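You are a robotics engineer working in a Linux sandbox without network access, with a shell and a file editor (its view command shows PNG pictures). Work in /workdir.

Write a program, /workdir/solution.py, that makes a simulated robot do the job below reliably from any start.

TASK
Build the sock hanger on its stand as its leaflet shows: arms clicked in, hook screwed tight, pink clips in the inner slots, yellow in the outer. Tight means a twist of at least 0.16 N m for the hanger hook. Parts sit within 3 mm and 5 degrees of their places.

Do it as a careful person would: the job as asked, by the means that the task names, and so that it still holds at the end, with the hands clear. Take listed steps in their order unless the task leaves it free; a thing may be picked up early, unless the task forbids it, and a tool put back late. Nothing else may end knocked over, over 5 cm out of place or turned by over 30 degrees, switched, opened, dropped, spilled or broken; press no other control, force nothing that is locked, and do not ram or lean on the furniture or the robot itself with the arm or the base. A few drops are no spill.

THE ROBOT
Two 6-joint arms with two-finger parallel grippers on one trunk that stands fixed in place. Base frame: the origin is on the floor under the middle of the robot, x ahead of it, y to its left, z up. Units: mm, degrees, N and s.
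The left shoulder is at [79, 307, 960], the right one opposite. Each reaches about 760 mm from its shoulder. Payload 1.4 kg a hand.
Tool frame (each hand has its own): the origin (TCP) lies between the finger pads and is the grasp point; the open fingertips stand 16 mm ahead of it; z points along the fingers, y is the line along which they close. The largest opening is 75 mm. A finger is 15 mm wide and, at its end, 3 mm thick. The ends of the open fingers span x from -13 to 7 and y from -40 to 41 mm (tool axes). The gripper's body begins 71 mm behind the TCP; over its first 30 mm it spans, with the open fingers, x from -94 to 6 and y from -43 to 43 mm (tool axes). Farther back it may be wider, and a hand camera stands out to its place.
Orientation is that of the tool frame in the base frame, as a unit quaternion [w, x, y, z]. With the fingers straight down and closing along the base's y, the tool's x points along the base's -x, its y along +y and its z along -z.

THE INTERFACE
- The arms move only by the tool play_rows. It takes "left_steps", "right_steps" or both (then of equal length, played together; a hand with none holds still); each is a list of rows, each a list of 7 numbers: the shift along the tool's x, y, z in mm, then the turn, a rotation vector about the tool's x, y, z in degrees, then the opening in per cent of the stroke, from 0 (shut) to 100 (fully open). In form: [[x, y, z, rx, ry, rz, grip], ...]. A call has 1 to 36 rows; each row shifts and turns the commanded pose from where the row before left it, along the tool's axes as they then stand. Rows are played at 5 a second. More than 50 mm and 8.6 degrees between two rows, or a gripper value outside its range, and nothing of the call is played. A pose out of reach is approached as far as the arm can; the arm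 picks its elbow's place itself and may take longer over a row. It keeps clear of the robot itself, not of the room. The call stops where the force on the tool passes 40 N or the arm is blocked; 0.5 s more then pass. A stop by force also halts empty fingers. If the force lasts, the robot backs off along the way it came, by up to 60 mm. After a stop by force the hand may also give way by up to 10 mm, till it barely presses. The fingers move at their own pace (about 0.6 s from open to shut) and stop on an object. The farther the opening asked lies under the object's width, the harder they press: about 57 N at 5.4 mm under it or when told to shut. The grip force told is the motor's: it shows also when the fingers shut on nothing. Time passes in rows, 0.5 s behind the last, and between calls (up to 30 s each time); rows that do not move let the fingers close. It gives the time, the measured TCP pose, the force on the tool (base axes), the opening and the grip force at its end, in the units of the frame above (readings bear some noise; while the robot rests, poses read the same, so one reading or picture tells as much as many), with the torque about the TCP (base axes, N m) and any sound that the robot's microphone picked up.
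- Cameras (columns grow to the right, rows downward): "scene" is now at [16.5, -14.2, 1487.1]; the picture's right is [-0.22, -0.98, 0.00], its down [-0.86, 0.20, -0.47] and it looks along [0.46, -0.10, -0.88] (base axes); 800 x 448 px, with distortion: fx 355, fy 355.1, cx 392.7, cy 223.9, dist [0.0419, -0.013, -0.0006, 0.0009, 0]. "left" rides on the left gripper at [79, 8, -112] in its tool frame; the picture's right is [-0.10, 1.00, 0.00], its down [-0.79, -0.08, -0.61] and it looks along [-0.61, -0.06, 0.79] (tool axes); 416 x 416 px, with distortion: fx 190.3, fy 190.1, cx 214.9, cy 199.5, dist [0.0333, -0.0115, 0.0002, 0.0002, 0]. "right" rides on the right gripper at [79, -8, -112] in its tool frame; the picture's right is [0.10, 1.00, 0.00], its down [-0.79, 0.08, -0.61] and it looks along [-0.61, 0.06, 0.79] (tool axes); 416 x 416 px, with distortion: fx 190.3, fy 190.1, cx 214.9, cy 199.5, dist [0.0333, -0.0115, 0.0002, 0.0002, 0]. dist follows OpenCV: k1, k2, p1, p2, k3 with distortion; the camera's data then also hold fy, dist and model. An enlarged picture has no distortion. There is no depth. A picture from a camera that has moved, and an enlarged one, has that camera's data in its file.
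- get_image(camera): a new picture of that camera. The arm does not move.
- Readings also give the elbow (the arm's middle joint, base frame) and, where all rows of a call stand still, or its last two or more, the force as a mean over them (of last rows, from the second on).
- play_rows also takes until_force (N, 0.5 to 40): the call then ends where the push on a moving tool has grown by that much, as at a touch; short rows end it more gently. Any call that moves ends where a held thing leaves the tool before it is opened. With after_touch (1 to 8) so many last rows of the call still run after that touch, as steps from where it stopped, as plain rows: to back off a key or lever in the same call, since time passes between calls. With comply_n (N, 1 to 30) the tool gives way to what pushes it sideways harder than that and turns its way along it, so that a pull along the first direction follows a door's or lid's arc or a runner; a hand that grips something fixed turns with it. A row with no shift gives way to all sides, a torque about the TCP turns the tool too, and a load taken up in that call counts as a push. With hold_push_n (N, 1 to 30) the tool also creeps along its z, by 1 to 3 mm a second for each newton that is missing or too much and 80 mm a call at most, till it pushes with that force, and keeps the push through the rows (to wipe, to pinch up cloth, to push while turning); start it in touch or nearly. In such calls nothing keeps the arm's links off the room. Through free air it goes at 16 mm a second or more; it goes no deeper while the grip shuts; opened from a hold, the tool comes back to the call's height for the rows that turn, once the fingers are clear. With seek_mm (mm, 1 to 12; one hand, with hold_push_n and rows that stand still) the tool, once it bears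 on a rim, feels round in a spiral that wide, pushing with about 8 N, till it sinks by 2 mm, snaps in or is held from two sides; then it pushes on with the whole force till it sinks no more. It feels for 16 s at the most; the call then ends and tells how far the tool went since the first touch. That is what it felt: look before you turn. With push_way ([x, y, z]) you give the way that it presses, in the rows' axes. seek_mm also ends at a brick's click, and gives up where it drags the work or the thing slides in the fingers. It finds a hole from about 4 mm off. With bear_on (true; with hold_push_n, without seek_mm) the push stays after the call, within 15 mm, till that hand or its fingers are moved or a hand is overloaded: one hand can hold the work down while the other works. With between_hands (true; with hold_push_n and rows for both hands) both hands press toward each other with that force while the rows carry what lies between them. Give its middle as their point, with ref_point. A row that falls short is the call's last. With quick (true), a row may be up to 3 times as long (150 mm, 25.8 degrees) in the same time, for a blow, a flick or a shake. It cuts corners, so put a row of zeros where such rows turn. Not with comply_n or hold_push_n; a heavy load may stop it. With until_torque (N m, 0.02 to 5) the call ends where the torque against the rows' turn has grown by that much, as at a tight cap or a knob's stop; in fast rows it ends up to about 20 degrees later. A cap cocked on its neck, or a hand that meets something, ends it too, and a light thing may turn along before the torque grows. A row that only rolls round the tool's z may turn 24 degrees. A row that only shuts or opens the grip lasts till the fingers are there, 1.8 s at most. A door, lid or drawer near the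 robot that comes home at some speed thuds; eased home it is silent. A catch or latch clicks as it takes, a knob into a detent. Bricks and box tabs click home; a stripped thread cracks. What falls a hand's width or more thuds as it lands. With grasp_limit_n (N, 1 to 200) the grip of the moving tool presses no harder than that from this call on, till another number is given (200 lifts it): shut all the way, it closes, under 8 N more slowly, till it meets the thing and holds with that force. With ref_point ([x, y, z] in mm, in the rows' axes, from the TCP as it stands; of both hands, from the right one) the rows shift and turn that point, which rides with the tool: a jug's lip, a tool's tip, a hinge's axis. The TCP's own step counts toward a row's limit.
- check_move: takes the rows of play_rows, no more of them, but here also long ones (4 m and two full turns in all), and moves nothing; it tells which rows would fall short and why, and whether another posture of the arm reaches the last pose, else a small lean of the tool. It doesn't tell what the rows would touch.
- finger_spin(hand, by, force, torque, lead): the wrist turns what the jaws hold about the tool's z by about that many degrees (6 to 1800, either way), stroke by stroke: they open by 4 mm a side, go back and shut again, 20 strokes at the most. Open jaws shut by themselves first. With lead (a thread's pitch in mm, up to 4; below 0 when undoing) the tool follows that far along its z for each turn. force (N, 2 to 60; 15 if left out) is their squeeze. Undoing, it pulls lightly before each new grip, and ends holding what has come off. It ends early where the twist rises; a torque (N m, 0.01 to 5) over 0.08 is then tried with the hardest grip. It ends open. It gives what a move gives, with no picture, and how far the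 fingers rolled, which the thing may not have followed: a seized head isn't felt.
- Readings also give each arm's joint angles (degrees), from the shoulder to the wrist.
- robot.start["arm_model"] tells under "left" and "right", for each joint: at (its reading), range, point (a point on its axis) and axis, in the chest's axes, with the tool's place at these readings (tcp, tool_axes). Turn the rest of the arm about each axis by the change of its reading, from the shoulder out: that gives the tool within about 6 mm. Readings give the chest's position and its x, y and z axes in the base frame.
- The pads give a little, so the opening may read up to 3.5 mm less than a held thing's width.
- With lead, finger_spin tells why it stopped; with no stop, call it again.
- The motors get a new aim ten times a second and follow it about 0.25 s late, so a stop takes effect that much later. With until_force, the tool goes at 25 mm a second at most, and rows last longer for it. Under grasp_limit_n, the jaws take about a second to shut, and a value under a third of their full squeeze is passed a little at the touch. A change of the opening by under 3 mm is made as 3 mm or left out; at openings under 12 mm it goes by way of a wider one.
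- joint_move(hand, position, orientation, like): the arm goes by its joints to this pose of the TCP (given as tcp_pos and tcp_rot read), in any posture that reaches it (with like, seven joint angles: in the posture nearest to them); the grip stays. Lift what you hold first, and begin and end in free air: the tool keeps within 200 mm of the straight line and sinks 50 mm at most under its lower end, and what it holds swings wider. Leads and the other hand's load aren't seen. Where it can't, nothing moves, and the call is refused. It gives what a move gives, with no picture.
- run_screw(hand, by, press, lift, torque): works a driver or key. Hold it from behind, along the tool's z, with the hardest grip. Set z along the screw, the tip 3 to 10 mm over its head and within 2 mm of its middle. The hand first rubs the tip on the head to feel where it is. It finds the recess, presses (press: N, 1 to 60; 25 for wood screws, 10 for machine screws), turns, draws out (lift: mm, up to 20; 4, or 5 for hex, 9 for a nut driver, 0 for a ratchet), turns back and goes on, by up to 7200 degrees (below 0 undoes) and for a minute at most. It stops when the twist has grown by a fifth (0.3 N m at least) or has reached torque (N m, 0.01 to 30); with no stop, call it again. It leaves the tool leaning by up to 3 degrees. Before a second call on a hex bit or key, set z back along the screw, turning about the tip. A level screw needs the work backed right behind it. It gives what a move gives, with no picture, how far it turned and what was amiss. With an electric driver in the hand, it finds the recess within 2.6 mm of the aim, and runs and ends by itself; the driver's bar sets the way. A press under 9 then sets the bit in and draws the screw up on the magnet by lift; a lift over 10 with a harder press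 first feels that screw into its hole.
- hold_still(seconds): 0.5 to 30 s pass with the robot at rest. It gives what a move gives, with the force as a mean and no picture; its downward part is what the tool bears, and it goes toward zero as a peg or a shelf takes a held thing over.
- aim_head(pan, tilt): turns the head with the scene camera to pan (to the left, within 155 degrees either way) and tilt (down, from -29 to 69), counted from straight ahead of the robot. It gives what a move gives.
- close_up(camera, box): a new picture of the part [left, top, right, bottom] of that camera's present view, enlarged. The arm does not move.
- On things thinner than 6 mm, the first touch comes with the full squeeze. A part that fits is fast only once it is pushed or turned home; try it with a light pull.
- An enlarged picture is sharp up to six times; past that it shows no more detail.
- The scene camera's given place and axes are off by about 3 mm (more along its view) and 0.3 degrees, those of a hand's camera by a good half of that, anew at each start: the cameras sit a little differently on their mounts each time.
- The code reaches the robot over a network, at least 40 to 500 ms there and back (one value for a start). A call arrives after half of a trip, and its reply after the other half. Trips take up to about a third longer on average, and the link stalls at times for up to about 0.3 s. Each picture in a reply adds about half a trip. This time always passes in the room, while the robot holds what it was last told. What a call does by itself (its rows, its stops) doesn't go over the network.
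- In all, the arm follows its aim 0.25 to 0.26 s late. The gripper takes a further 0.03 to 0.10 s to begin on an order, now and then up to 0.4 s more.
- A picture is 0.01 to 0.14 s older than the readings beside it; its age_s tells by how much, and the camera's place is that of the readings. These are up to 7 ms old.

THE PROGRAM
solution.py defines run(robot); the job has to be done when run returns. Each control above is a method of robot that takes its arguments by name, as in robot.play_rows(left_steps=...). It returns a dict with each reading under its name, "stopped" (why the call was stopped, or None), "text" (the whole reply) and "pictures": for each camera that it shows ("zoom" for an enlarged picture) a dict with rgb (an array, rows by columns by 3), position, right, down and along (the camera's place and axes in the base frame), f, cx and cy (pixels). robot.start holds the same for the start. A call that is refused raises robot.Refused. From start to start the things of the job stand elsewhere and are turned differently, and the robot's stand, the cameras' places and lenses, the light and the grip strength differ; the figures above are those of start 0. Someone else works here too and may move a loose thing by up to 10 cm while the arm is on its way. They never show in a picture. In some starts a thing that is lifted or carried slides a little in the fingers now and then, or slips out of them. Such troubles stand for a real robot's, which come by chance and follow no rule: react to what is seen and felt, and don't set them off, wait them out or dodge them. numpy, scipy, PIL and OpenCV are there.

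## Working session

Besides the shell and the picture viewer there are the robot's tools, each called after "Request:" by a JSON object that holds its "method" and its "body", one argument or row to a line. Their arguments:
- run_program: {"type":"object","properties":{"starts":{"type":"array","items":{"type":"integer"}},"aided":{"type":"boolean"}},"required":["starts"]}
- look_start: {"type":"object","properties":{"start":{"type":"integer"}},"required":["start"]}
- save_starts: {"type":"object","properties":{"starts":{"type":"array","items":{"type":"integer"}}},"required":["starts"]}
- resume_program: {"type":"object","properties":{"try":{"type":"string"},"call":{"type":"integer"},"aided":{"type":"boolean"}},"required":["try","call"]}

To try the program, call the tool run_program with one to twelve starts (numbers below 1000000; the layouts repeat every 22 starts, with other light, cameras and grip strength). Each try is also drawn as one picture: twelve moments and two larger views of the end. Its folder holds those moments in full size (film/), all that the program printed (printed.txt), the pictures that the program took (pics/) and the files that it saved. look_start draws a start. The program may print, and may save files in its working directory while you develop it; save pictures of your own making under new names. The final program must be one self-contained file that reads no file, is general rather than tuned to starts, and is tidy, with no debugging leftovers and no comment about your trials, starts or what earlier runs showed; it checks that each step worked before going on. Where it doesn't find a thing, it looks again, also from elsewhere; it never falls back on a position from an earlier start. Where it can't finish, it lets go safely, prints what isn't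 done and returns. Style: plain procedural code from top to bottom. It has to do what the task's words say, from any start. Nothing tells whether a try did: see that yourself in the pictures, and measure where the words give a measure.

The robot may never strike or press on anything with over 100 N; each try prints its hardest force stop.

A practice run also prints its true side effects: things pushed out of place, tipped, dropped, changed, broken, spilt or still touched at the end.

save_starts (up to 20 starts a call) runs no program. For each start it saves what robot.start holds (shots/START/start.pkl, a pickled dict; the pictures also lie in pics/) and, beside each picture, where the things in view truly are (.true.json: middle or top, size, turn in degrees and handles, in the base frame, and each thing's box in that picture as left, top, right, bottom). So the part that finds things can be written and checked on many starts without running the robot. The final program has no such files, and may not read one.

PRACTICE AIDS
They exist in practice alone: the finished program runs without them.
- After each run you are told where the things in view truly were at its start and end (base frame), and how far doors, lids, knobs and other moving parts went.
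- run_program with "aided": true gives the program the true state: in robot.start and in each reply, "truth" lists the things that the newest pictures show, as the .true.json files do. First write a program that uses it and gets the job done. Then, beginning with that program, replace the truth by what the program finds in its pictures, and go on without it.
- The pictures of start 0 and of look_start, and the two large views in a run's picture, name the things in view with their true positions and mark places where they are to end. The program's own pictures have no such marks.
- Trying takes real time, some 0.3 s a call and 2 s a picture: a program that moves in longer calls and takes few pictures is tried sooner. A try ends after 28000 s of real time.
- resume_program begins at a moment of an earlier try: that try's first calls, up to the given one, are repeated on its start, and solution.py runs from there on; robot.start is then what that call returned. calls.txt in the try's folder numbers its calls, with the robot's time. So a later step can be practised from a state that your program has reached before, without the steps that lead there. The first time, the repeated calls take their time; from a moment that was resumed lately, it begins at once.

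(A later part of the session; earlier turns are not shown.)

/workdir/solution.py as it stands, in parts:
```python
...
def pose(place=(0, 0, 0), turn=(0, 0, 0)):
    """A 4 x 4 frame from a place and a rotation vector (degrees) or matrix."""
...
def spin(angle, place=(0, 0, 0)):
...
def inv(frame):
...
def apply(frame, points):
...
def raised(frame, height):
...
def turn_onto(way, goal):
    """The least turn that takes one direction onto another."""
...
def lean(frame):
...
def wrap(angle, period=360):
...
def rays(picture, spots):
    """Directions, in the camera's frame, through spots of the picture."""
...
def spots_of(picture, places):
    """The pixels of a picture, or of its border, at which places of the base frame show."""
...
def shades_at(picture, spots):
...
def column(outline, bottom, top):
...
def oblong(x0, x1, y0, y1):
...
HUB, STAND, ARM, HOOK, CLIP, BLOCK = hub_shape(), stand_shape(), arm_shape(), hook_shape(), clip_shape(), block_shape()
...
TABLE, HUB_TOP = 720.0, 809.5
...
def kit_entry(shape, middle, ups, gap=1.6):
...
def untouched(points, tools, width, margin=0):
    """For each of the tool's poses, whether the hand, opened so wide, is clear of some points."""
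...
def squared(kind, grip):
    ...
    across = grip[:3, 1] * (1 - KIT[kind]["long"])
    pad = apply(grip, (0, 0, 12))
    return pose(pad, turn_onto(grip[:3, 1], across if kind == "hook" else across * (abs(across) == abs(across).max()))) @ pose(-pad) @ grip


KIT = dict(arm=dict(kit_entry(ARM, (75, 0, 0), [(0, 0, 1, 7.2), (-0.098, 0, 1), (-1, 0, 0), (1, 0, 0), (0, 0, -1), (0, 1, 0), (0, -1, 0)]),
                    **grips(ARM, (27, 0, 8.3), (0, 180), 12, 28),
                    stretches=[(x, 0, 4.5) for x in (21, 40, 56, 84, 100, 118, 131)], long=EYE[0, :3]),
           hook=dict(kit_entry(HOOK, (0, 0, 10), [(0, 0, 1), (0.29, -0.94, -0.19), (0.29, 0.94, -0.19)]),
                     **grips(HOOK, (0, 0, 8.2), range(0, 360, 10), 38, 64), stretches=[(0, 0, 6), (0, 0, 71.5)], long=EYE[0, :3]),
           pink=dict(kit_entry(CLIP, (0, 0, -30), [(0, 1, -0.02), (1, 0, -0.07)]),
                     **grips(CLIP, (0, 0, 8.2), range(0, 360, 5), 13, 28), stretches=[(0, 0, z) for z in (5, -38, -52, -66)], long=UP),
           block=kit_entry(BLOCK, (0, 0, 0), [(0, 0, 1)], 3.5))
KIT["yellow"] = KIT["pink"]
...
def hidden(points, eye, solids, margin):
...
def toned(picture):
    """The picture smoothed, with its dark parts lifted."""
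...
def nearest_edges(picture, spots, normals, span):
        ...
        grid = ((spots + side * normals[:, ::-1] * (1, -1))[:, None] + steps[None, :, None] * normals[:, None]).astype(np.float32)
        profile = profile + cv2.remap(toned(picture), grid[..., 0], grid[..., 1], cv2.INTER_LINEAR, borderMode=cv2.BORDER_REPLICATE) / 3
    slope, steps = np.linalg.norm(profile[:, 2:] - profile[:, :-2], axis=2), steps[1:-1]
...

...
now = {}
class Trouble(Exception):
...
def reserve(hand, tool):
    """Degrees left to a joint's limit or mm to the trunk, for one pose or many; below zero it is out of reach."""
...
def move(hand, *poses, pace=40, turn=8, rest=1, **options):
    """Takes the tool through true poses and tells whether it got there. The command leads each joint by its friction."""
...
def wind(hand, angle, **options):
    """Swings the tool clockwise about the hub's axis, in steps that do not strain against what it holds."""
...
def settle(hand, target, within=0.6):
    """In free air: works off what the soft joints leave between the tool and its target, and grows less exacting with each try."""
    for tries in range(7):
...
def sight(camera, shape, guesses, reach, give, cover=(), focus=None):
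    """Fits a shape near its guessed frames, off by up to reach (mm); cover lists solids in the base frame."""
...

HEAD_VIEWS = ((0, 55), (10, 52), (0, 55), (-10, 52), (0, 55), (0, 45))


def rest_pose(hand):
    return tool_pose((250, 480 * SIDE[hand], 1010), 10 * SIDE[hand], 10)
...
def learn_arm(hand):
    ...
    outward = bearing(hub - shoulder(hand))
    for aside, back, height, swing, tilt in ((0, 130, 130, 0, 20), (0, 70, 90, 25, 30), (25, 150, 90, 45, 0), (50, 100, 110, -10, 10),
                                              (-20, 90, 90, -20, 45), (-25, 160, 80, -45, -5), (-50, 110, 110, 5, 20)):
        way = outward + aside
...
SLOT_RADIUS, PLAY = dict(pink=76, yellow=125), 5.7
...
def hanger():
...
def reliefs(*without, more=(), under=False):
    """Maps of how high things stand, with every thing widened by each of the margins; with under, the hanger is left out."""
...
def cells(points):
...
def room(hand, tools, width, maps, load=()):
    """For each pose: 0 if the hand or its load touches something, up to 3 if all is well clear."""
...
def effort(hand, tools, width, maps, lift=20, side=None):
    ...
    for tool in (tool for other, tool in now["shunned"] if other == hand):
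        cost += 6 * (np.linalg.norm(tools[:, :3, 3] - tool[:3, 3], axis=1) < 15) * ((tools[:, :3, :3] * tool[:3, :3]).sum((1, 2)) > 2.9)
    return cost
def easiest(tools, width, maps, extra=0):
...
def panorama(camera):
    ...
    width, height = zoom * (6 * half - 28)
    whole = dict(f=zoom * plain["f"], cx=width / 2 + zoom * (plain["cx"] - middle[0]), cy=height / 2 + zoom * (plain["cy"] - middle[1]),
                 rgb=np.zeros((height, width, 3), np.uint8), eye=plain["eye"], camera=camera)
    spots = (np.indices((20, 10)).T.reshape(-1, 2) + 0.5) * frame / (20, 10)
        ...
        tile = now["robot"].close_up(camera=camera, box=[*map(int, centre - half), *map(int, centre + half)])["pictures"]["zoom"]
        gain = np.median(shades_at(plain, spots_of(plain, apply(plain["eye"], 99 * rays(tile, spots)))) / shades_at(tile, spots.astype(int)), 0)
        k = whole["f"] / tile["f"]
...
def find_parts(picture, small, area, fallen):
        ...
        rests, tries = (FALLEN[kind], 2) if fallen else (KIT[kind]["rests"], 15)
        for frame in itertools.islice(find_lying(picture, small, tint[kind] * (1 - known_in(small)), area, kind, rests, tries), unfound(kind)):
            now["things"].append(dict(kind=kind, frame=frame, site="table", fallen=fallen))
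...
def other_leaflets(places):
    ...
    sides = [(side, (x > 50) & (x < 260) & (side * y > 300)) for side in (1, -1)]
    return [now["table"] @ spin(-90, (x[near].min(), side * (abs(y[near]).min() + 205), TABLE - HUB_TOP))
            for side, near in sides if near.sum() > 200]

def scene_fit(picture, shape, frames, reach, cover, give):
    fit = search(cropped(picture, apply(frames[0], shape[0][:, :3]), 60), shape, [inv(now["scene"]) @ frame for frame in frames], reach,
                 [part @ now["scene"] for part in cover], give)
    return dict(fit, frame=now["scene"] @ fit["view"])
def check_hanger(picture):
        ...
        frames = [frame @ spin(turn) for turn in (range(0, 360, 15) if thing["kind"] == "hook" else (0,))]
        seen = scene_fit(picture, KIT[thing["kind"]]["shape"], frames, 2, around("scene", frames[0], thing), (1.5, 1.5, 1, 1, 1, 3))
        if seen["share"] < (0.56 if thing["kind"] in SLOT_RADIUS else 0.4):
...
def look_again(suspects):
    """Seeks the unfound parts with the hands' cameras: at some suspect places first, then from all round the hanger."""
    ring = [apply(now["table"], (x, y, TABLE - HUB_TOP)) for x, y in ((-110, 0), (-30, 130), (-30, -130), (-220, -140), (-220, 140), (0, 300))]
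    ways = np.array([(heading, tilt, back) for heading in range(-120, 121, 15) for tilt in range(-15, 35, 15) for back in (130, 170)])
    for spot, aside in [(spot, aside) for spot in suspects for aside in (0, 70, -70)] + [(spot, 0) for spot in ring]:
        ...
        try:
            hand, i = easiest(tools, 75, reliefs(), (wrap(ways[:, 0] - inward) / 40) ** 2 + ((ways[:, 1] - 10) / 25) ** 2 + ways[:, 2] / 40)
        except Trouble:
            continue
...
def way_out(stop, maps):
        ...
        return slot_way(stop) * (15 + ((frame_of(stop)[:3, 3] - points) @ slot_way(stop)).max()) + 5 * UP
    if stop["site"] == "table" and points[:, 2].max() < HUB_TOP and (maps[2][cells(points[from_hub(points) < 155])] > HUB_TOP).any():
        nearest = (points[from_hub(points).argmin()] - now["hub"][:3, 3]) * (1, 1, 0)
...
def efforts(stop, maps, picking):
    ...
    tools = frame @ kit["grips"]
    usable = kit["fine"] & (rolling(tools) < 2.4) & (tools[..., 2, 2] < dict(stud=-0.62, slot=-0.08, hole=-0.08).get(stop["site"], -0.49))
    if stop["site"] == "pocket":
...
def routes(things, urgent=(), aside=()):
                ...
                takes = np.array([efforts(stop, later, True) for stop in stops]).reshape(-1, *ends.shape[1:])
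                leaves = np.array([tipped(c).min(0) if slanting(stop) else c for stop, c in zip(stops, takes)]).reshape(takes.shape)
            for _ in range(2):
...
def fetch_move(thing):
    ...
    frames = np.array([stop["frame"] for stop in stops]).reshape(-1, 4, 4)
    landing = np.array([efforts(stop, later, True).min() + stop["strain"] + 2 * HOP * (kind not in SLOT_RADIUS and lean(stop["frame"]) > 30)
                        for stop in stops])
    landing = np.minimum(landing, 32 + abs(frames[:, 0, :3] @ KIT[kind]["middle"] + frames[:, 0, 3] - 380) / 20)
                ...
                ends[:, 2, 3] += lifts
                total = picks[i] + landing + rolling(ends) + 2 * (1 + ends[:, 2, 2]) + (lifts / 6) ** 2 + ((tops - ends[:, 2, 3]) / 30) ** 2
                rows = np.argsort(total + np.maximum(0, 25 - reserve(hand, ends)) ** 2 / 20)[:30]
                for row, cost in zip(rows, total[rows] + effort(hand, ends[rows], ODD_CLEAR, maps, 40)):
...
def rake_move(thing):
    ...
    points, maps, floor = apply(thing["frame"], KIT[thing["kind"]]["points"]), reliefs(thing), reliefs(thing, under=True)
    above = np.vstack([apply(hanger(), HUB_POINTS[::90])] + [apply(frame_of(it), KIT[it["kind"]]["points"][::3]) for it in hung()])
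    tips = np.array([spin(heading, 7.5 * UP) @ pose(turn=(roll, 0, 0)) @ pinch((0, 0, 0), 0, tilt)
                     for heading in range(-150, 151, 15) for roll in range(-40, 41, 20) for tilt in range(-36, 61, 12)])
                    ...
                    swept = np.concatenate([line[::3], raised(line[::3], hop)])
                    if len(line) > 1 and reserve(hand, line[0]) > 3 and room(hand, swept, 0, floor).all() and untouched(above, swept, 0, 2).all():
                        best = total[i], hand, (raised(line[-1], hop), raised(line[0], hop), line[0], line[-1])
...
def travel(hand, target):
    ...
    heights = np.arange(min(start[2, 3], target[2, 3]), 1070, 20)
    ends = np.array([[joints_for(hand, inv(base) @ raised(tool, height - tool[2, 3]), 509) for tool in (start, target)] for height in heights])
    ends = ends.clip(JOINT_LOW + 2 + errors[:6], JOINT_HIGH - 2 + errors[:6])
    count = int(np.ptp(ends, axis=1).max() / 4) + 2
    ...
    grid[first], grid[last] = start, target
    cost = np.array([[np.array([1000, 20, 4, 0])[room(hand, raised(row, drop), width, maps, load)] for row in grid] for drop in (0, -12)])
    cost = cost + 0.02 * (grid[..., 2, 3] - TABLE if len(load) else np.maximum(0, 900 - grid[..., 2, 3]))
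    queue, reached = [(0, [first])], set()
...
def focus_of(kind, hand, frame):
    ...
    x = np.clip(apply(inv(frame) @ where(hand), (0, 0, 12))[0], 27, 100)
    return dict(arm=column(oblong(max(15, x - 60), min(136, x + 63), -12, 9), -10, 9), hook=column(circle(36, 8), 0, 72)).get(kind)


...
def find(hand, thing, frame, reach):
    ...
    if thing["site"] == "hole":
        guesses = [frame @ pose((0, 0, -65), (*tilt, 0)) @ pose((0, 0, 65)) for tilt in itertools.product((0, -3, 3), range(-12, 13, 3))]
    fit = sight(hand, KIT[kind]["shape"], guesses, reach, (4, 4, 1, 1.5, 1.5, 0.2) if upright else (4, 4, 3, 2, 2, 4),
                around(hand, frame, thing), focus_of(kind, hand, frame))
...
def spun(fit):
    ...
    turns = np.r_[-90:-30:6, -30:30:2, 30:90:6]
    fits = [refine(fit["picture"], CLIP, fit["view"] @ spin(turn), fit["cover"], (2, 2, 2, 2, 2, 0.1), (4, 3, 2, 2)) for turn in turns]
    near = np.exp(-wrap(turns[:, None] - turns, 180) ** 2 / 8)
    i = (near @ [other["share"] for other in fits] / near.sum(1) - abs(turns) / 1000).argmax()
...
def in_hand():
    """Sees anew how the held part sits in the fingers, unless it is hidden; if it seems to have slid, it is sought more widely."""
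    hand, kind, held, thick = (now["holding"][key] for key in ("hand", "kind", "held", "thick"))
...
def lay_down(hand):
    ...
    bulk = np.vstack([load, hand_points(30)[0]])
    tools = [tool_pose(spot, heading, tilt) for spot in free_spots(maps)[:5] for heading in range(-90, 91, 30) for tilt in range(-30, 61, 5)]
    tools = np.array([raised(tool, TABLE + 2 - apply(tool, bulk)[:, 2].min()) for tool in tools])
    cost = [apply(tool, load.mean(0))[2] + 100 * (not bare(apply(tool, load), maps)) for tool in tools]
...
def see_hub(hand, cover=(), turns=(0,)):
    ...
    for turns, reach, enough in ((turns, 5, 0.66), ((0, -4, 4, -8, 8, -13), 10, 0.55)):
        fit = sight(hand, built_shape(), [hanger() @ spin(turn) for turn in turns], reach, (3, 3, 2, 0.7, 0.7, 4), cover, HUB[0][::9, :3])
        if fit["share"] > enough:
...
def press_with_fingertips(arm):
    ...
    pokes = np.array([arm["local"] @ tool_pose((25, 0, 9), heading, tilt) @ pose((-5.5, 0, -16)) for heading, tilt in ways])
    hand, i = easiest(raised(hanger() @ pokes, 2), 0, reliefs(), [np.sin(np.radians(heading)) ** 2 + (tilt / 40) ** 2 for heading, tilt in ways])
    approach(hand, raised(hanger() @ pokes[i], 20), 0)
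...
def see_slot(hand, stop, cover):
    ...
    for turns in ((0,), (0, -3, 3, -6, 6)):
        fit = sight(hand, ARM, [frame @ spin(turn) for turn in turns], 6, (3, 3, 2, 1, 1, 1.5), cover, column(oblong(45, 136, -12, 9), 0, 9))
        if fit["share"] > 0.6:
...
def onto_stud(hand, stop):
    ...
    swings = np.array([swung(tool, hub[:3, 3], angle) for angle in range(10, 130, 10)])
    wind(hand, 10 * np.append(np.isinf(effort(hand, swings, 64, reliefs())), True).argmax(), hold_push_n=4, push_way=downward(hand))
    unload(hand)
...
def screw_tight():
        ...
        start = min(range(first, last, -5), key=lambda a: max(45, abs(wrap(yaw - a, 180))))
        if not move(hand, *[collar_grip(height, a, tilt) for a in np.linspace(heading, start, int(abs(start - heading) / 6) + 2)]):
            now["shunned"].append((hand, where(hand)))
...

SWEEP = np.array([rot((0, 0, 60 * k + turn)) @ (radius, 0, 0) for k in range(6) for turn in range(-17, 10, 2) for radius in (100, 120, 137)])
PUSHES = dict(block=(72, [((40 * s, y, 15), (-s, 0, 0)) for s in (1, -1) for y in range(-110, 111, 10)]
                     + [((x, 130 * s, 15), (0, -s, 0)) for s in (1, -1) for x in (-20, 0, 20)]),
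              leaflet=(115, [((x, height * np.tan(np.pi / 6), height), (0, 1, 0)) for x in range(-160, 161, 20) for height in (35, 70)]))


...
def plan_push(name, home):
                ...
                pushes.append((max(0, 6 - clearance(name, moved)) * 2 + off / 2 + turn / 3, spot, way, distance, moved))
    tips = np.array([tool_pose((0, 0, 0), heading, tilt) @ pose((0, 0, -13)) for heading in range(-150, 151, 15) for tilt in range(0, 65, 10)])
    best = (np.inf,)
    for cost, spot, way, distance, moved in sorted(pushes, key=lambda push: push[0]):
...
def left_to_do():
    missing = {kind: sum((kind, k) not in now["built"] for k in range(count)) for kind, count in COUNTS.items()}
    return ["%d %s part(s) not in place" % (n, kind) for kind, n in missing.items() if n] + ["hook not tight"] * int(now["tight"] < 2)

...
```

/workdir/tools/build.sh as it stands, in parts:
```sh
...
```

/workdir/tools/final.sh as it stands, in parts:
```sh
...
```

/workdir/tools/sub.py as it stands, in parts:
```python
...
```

```bash
cd /workdir; cat > /tmp/e.py <<'E'
exec(open('/workdir/tools/sub.py').read())
sub('25','''    pad = apply(grip, (0, 0, 12))
    return pose(pad, turn_onto(grip[:3, 1], across if kind == "hook" else across * (abs(across) == abs(across).max()))) @ pose(-pad) @ grip''',
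'''    across = across if kind == "hook" else across * (abs(across) == abs(across).max())
    pad = apply(grip, (0, 0, 12))
    return pose(pad, turn_onto(grip[:3, 1], across)) @ pose(-pad) @ grip''')
sub('25','''KIT = dict(arm=dict(kit_entry(ARM, (75, 0, 0), [(0, 0, 1, 7.2), (-0.098, 0, 1), (-1, 0, 0), (1, 0, 0), (0, 0, -1), (0, 1, 0), (0, -1, 0)]),''',
'''KIT = dict(arm=dict(kit_entry(ARM, (75, 0, 0),
                              [(0, 0, 1, 7.2), (-0.098, 0, 1), (-1, 0, 0), (1, 0, 0), (0, 0, -1), (0, 1, 0), (0, -1, 0)]),''')
sub('25','13, 28), stretches','13, 28),\n                     stretches')
sub('30','''        profile = profile + cv2.remap(toned(picture), grid[..., 0], grid[..., 1], cv2.INTER_LINEAR, borderMode=cv2.BORDER_REPLICATE) / 3''',
'''        profile += cv2.remap(toned(picture), grid[..., 0], grid[..., 1], cv2.INTER_LINEAR, borderMode=cv2.BORDER_REPLICATE) / 3''')
sub('40','In free air: works off what the soft joints leave between the tool and its target, and grows less exacting with each try.','In free air: works off what the soft joints leave between the tool and its target, less exacting with each try.')
sub('50','''    for aside, back, height, swing, tilt in ((0, 130, 130, 0, 20), (0, 70, 90, 25, 30), (25, 150, 90, 45, 0), (50, 100, 110, -10, 10),
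                                              (-20, 90, 90, -20, 45), (-25, 160, 80, -45, -5), (-50, 110, 110, 5, 20)):''','''    for aside, back, height, swing, tilt in HUB_VIEWS:''')
sub('50','''(0, 55), (0, 45))
''','''(0, 55), (0, 45))
HUB_VIEWS = ((0, 130, 130, 0, 20), (0, 70, 90, 25, 30), (25, 150, 90, 45, 0), (50, 100, 110, -10, 10),
             (-20, 90, 90, -20, 45), (-25, 160, 80, -45, -5), (-50, 110, 110, 5, 20))
''')
sub('55','''        cost += 6 * (np.linalg.norm(tools[:, :3, 3] - tool[:3, 3], axis=1) < 15) * ((tools[:, :3, :3] * tool[:3, :3]).sum((1, 2)) > 2.9)''',
'''        alike = (tools[:, :3, :3] * tool[:3, :3]).sum((1, 2)) > 2.9
        cost += 6 * alike * (np.linalg.norm(tools[:, :3, 3] - tool[:3, 3], axis=1) < 15)''')
sub('60','''    whole = dict(f=zoom * plain["f"], cx=width / 2 + zoom * (plain["cx"] - middle[0]), cy=height / 2 + zoom * (plain["cy"] - middle[1]),
                 rgb=np.zeros((height, width, 3), np.uint8), eye=plain["eye"], camera=camera)''','''    whole = dict(rgb=np.zeros((height, width, 3), np.uint8), eye=plain["eye"], camera=camera, f=zoom * plain["f"],
                 cx=width / 2 + zoom * (plain["cx"] - middle[0]), cy=height / 2 + zoom * (plain["cy"] - middle[1]))''')
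sub('60','''        gain = np.median(shades_at(plain, spots_of(plain, apply(plain["eye"], 99 * rays(tile, spots)))) / shades_at(tile, spots.astype(int)), 0)''',
'''        same = spots_of(plain, apply(plain["eye"], 99 * rays(tile, spots)))
        gain = np.median(shades_at(plain, same) / shades_at(tile, spots.astype(int)), 0)''')
sub('60','''        for frame in itertools.islice(find_lying(picture, small, tint[kind] * (1 - known_in(small)), area, kind, rests, tries), unfound(kind)):''',
'''        frames = find_lying(picture, small, tint[kind] * (1 - known_in(small)), area, kind, rests, tries)
        for frame in itertools.islice(frames, unfound(kind)):''')
sub('60','''shape, [inv(now["scene"]) @ frame for frame in frames], reach,
                 [part @ now["scene"] for part in cover], give)''','''shape,
                 [inv(now["scene"]) @ frame for frame in frames], reach, [part @ now["scene"] for part in cover], give)''')
sub('60','''        seen = scene_fit(picture, KIT[thing["kind"]]["shape"], frames, 2, around("scene", frames[0], thing), (1.5, 1.5, 1, 1, 1, 3))''',
'''        cover = around("scene", frames[0], thing)
        seen = scene_fit(picture, KIT[thing["kind"]]["shape"], frames, 2, cover, (1.5, 1.5, 1, 1, 1, 3))''')
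sub('60','TABLE - HUB_TOP)) for x, y in ((-110, 0)','TABLE - HUB_TOP))\n            for x, y in ((-110, 0)')
sub('60','np.array([(heading, tilt, back) for heading in range(-120, 121, 15) for tilt in range(-15, 35, 15) for back in (130, 170)])','np.array(list(itertools.product(range(-120, 121, 15), range(-15, 35, 15), (130, 170))))')
sub('60','''        try:
            hand, i = easiest(tools, 75, reliefs(), (wrap(ways[:, 0] - inward) / 40) ** 2 + ((ways[:, 1] - 10) / 25) ** 2 + ways[:, 2] / 40)''',
'''        poorer = (wrap(ways[:, 0] - inward) / 40) ** 2 + ((ways[:, 1] - 10) / 25) ** 2 + ways[:, 2] / 40
        try:
            hand, i = easiest(tools, 75, reliefs(), poorer)''')
sub('70','''    if stop["site"] == "table" and points[:, 2].max() < HUB_TOP and (maps[2][cells(points[from_hub(points) < 155])] > HUB_TOP).any():''',
'''    low = stop["site"] == "table" and points[:, 2].max() < HUB_TOP
    if low and (maps[2][cells(points[from_hub(points) < 155])] > HUB_TOP).any():''')
sub('70','''    usable = kit["fine"] & (rolling(tools) < 2.4) & (tools[..., 2, 2] < dict(stud=-0.62, slot=-0.08, hole=-0.08).get(stop["site"], -0.49))''',
'''    steep = tools[..., 2, 2] < dict(stud=-0.62, slot=-0.08, hole=-0.08).get(stop["site"], -0.49)
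    usable = kit["fine"] & steep & (rolling(tools) < 2.4)''')
sub('70','''np.array([tipped(c).min(0) if slanting(stop) else c for stop, c in zip(stops, takes)]).reshape(takes.shape)''','''np.reshape([tipped(c).min(0) if slanting(stop) else c for stop, c in zip(stops, takes)], takes.shape)''')
sub('70','''    landing = np.array([efforts(stop, later, True).min() + stop["strain"] + 2 * HOP * (kind not in SLOT_RADIUS and lean(stop["frame"]) > 30)
                        for stop in stops])''','''    landing = np.array([efforts(stop, later, True).min() + stop["strain"]
                        + 2 * HOP * (kind not in SLOT_RADIUS and lean(stop["frame"]) > 30) for stop in stops])''')
sub('70','''                total = picks[i] + landing + rolling(ends) + 2 * (1 + ends[:, 2, 2]) + (lifts / 6) ** 2 + ((tops - ends[:, 2, 3]) / 30) ** 2''',
'''                total = picks[i] + landing + rolling(ends) + 2 * (1 + ends[:, 2, 2])
                total += (lifts / 6) ** 2 + ((tops - ends[:, 2, 3]) / 30) ** 2''')
sub('70','HUB_POINTS[::90])] + [apply','HUB_POINTS[::90])]\n                      + [apply')
sub('70','''                    if len(line) > 1 and reserve(hand, line[0]) > 3 and room(hand, swept, 0, floor).all() and untouched(above, swept, 0, 2).all():''',
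'''                    if (len(line) > 1 and reserve(hand, line[0]) > 3 and room(hand, swept, 0, floor).all()
                            and untouched(above, swept, 0, 2).all()):''')
sub('75','for tool in (start, target)] for height in heights])','for tool in (start, target)]\n                     for height in heights])')
sub('75','for row in grid] for drop in (0, -12)])','for row in grid]\n                     for drop in (0, -12)])')
sub('75','-10, 9), hook=column','-10, 9),\n                hook=column')
sub('75','pose((0, 0, 65)) for tilt in itertools','pose((0, 0, 65))\n                   for tilt in itertools')
sub('75','(4, 3, 2, 2)) for turn in turns]','(4, 3, 2, 2))\n            for turn in turns]')
sub('75','Sees anew how the held part sits in the fingers, unless it is hidden; if it seems to have slid, it is sought more widely.','Sees anew how the held part sits in the fingers, unless it is hidden. If it seems to have slid, the search is wider.')
sub('75','free_spots(maps)[:5] for heading','free_spots(maps)[:5]\n             for heading')
sub('80','''        fit = sight(hand, built_shape(), [hanger() @ spin(turn) for turn in turns], reach, (3, 3, 2, 0.7, 0.7, 4), cover, HUB[0][::9, :3])''',
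'''        guesses = [hanger() @ spin(turn) for turn in turns]
        fit = sight(hand, built_shape(), guesses, reach, (3, 3, 2, 0.7, 0.7, 4), cover, HUB[0][::9, :3])''')
sub('80','''    hand, i = easiest(raised(hanger() @ pokes, 2), 0, reliefs(), [np.sin(np.radians(heading)) ** 2 + (tilt / 40) ** 2 for heading, tilt in ways])''',
'''    slants = [np.sin(np.radians(heading)) ** 2 + (tilt / 40) ** 2 for heading, tilt in ways]
    hand, i = easiest(raised(hanger() @ pokes, 2), 0, reliefs(), slants)''')
sub('80','''        fit = sight(hand, ARM, [frame @ spin(turn) for turn in turns], 6, (3, 3, 2, 1, 1, 1.5), cover, column(oblong(45, 136, -12, 9), 0, 9))''',
'''        guesses = [frame @ spin(turn) for turn in turns]
        fit = sight(hand, ARM, guesses, 6, (3, 3, 2, 1, 1, 1.5), cover, column(oblong(45, 136, -12, 9), 0, 9))''')
sub('80','''    wind(hand, 10 * np.append(np.isinf(effort(hand, swings, 64, reliefs())), True).argmax(), hold_push_n=4, push_way=downward(hand))''',
'''    blocked = np.append(np.isinf(effort(hand, swings, 64, reliefs())), True)
    wind(hand, 10 * blocked.argmax(), hold_push_n=4, push_way=downward(hand))''')
sub('80','''        if not move(hand, *[collar_grip(height, a, tilt) for a in np.linspace(heading, start, int(abs(start - heading) / 6) + 2)]):''',
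'''        back = np.linspace(heading, start, int(abs(start - heading) / 6) + 2)
        if not move(hand, *[collar_grip(height, a, tilt) for a in back]):''')
sub('80','(radius, 0, 0) for k in range(6) for turn in range(-17','(radius, 0, 0)\n                  for k in range(6) for turn in range(-17')
sub('80','(0, 1, 0)) for x in range(-160','(0, 1, 0))\n                             for x in range(-160')
sub('80','pose((0, 0, -13)) for heading in','pose((0, 0, -13))\n                     for heading in')
sub('80','''    return ["%d %s part(s) not in place" % (n, kind) for kind, n in missing.items() if n] + ["hook not tight"] * int(now["tight"] < 2)''',
'''    undone = ["%d %s part(s) not in place" % (count, kind) for kind, count in missing.items() if count]
    return undone + ["hook not tight"] * int(now["tight"] < 2)''')
E
python3 /tmp/e.py; tools/final.sh; python3 tools/lint.py; diff <(cat src_c15/*.py) <(cat src/*.py) | grep -c '^[<>]'; grep -n 'print(' solution.py; grep -n -E 'show\(|trace\(|open\(|pickle|truth' solution.py; grep -n '#' solution.py
```

```text
2323 solution.py
unused {'run'}
long []
blank3 []
226
2292:        print("Setback:", trouble)
2312:    print("Not done: " + ", ".join(undone) if undone else "The sock hanger is built.")
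22:# ---------------------------------------------------------------- frames
107:# ---------------------------------------------------------------- the robot's arms
167:# ---------------------------------------------------------------- cameras
210:# ---------------------------------------------------------------- shapes
211:# A shape is (edges, solids). A row of edges holds a point, the edge's direction, the normals
212:# of its two faces and whether these belong to one curved face. A solid is a set of half spaces.
390:# ---------------------------------------------------------------- the parts of the kit
391:# rests: a part's frames over a spot of the table, one for each way in which it can lie there.
392:# grips: the tool's frames in the part's frame, by heading and tilt; fine tells which leave the part untouched.
393:# stretches: spots where an odd grip or a fingertip can move a part that lies awkwardly; it is thin across its axis "long".
463:# ---------------------------------------------------------------- fitting shapes to pictures
464:# "view" is a shape's frame in the camera's frame; "cover" lists solids, in the camera's frame, that may hide it.
581:# ---------------------------------------------------------------- where the hands truly are
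582:# Each arm's errors: six joint offsets, the shoulder's shift (3) and lean (2), the camera's turn (3).
658:# ---------------------------------------------------------------- moving
727:# ---------------------------------------------------------------- looking
760:# ---------------------------------------------------------------- getting ready
876:# ---------------------------------------------------------------- what stands where
877:# A thing or a stop is a dict: kind, frame and site ("table", "hole", "pocket", "stud" or "slot").
878:# On the hanger it also has a name, and local: its frame in the hub's frame.
1026:# ---------------------------------------------------------------- finding the things on the table
1332:# ---------------------------------------------------------------- choosing hand, grip and way
1621:# ---------------------------------------------------------------- taking and carrying
1622:# now["holding"] tells the hand, the kind of part, the openings that suit the grip and, as "held", the part's frame in the tool's.
1840:# ---------------------------------------------------------------- putting parts in their places
2143:# ---------------------------------------------------------------- making room for the hanger
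2203:# ---------------------------------------------------------------- the job
```

```bash
cd /workdir; tools/build.sh exp/common.py; rm -rf src_c16; cp -r src src_c16; python3 tools/fe2.py 'runs/052_start49/sv*.pkl' 2>&1 | tail -5; python3 tools/sv.py 2>&1 | tail -2; head -20 tools/sv.py
```

```text
2417 solution.py
start49/sv0068 [604. 285. 738.] 0 1.2 left 40 -81/0/15 -> [417. -32. 733.] -0.1 -140/-5/-0 2 | [16.0, 10.6, 0.2, 0.0, 8.0, 8.5] left -140/14/0 table
exec(open('/workdir/tools/dev.py').read())
_p=print
for a in sys.argv[1:]:
    r,c=a.split(':');f=f'/workdir/runs/{r}/sv{int(c):04d}.pkl'
    now.clear();now.update(pickle.load(open(f,'rb')))
    P=dict(now['pano'],rgb=cv2.imread(f.replace('/sv0','/pano0').replace('/sv1','/pano1')[:-3]+'jpg')[:,:,::-1].copy())
    if P['camera']!='scene':_p(a,'hand');continue
    globals().update(panorama=lambda c:P,park=lambda h:0,look_again=lambda s:0)
    if not os.environ.get('V'):print=lambda *a:0
    t0=time.time();survey()
    _p(a,[(t['kind'],t['frame'][:3,3].round().tolist(),t['frame'][2,:3].round(2).tolist(),round(bearing(t['frame'][:3,2]))) for t in now['things'] if t['site']=='table' and (lean(t['frame'])>10 or os.environ.get('V'))],{k:unfound(k) for k in COUNTS if unfound(k)},round(time.time()-t0))
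```

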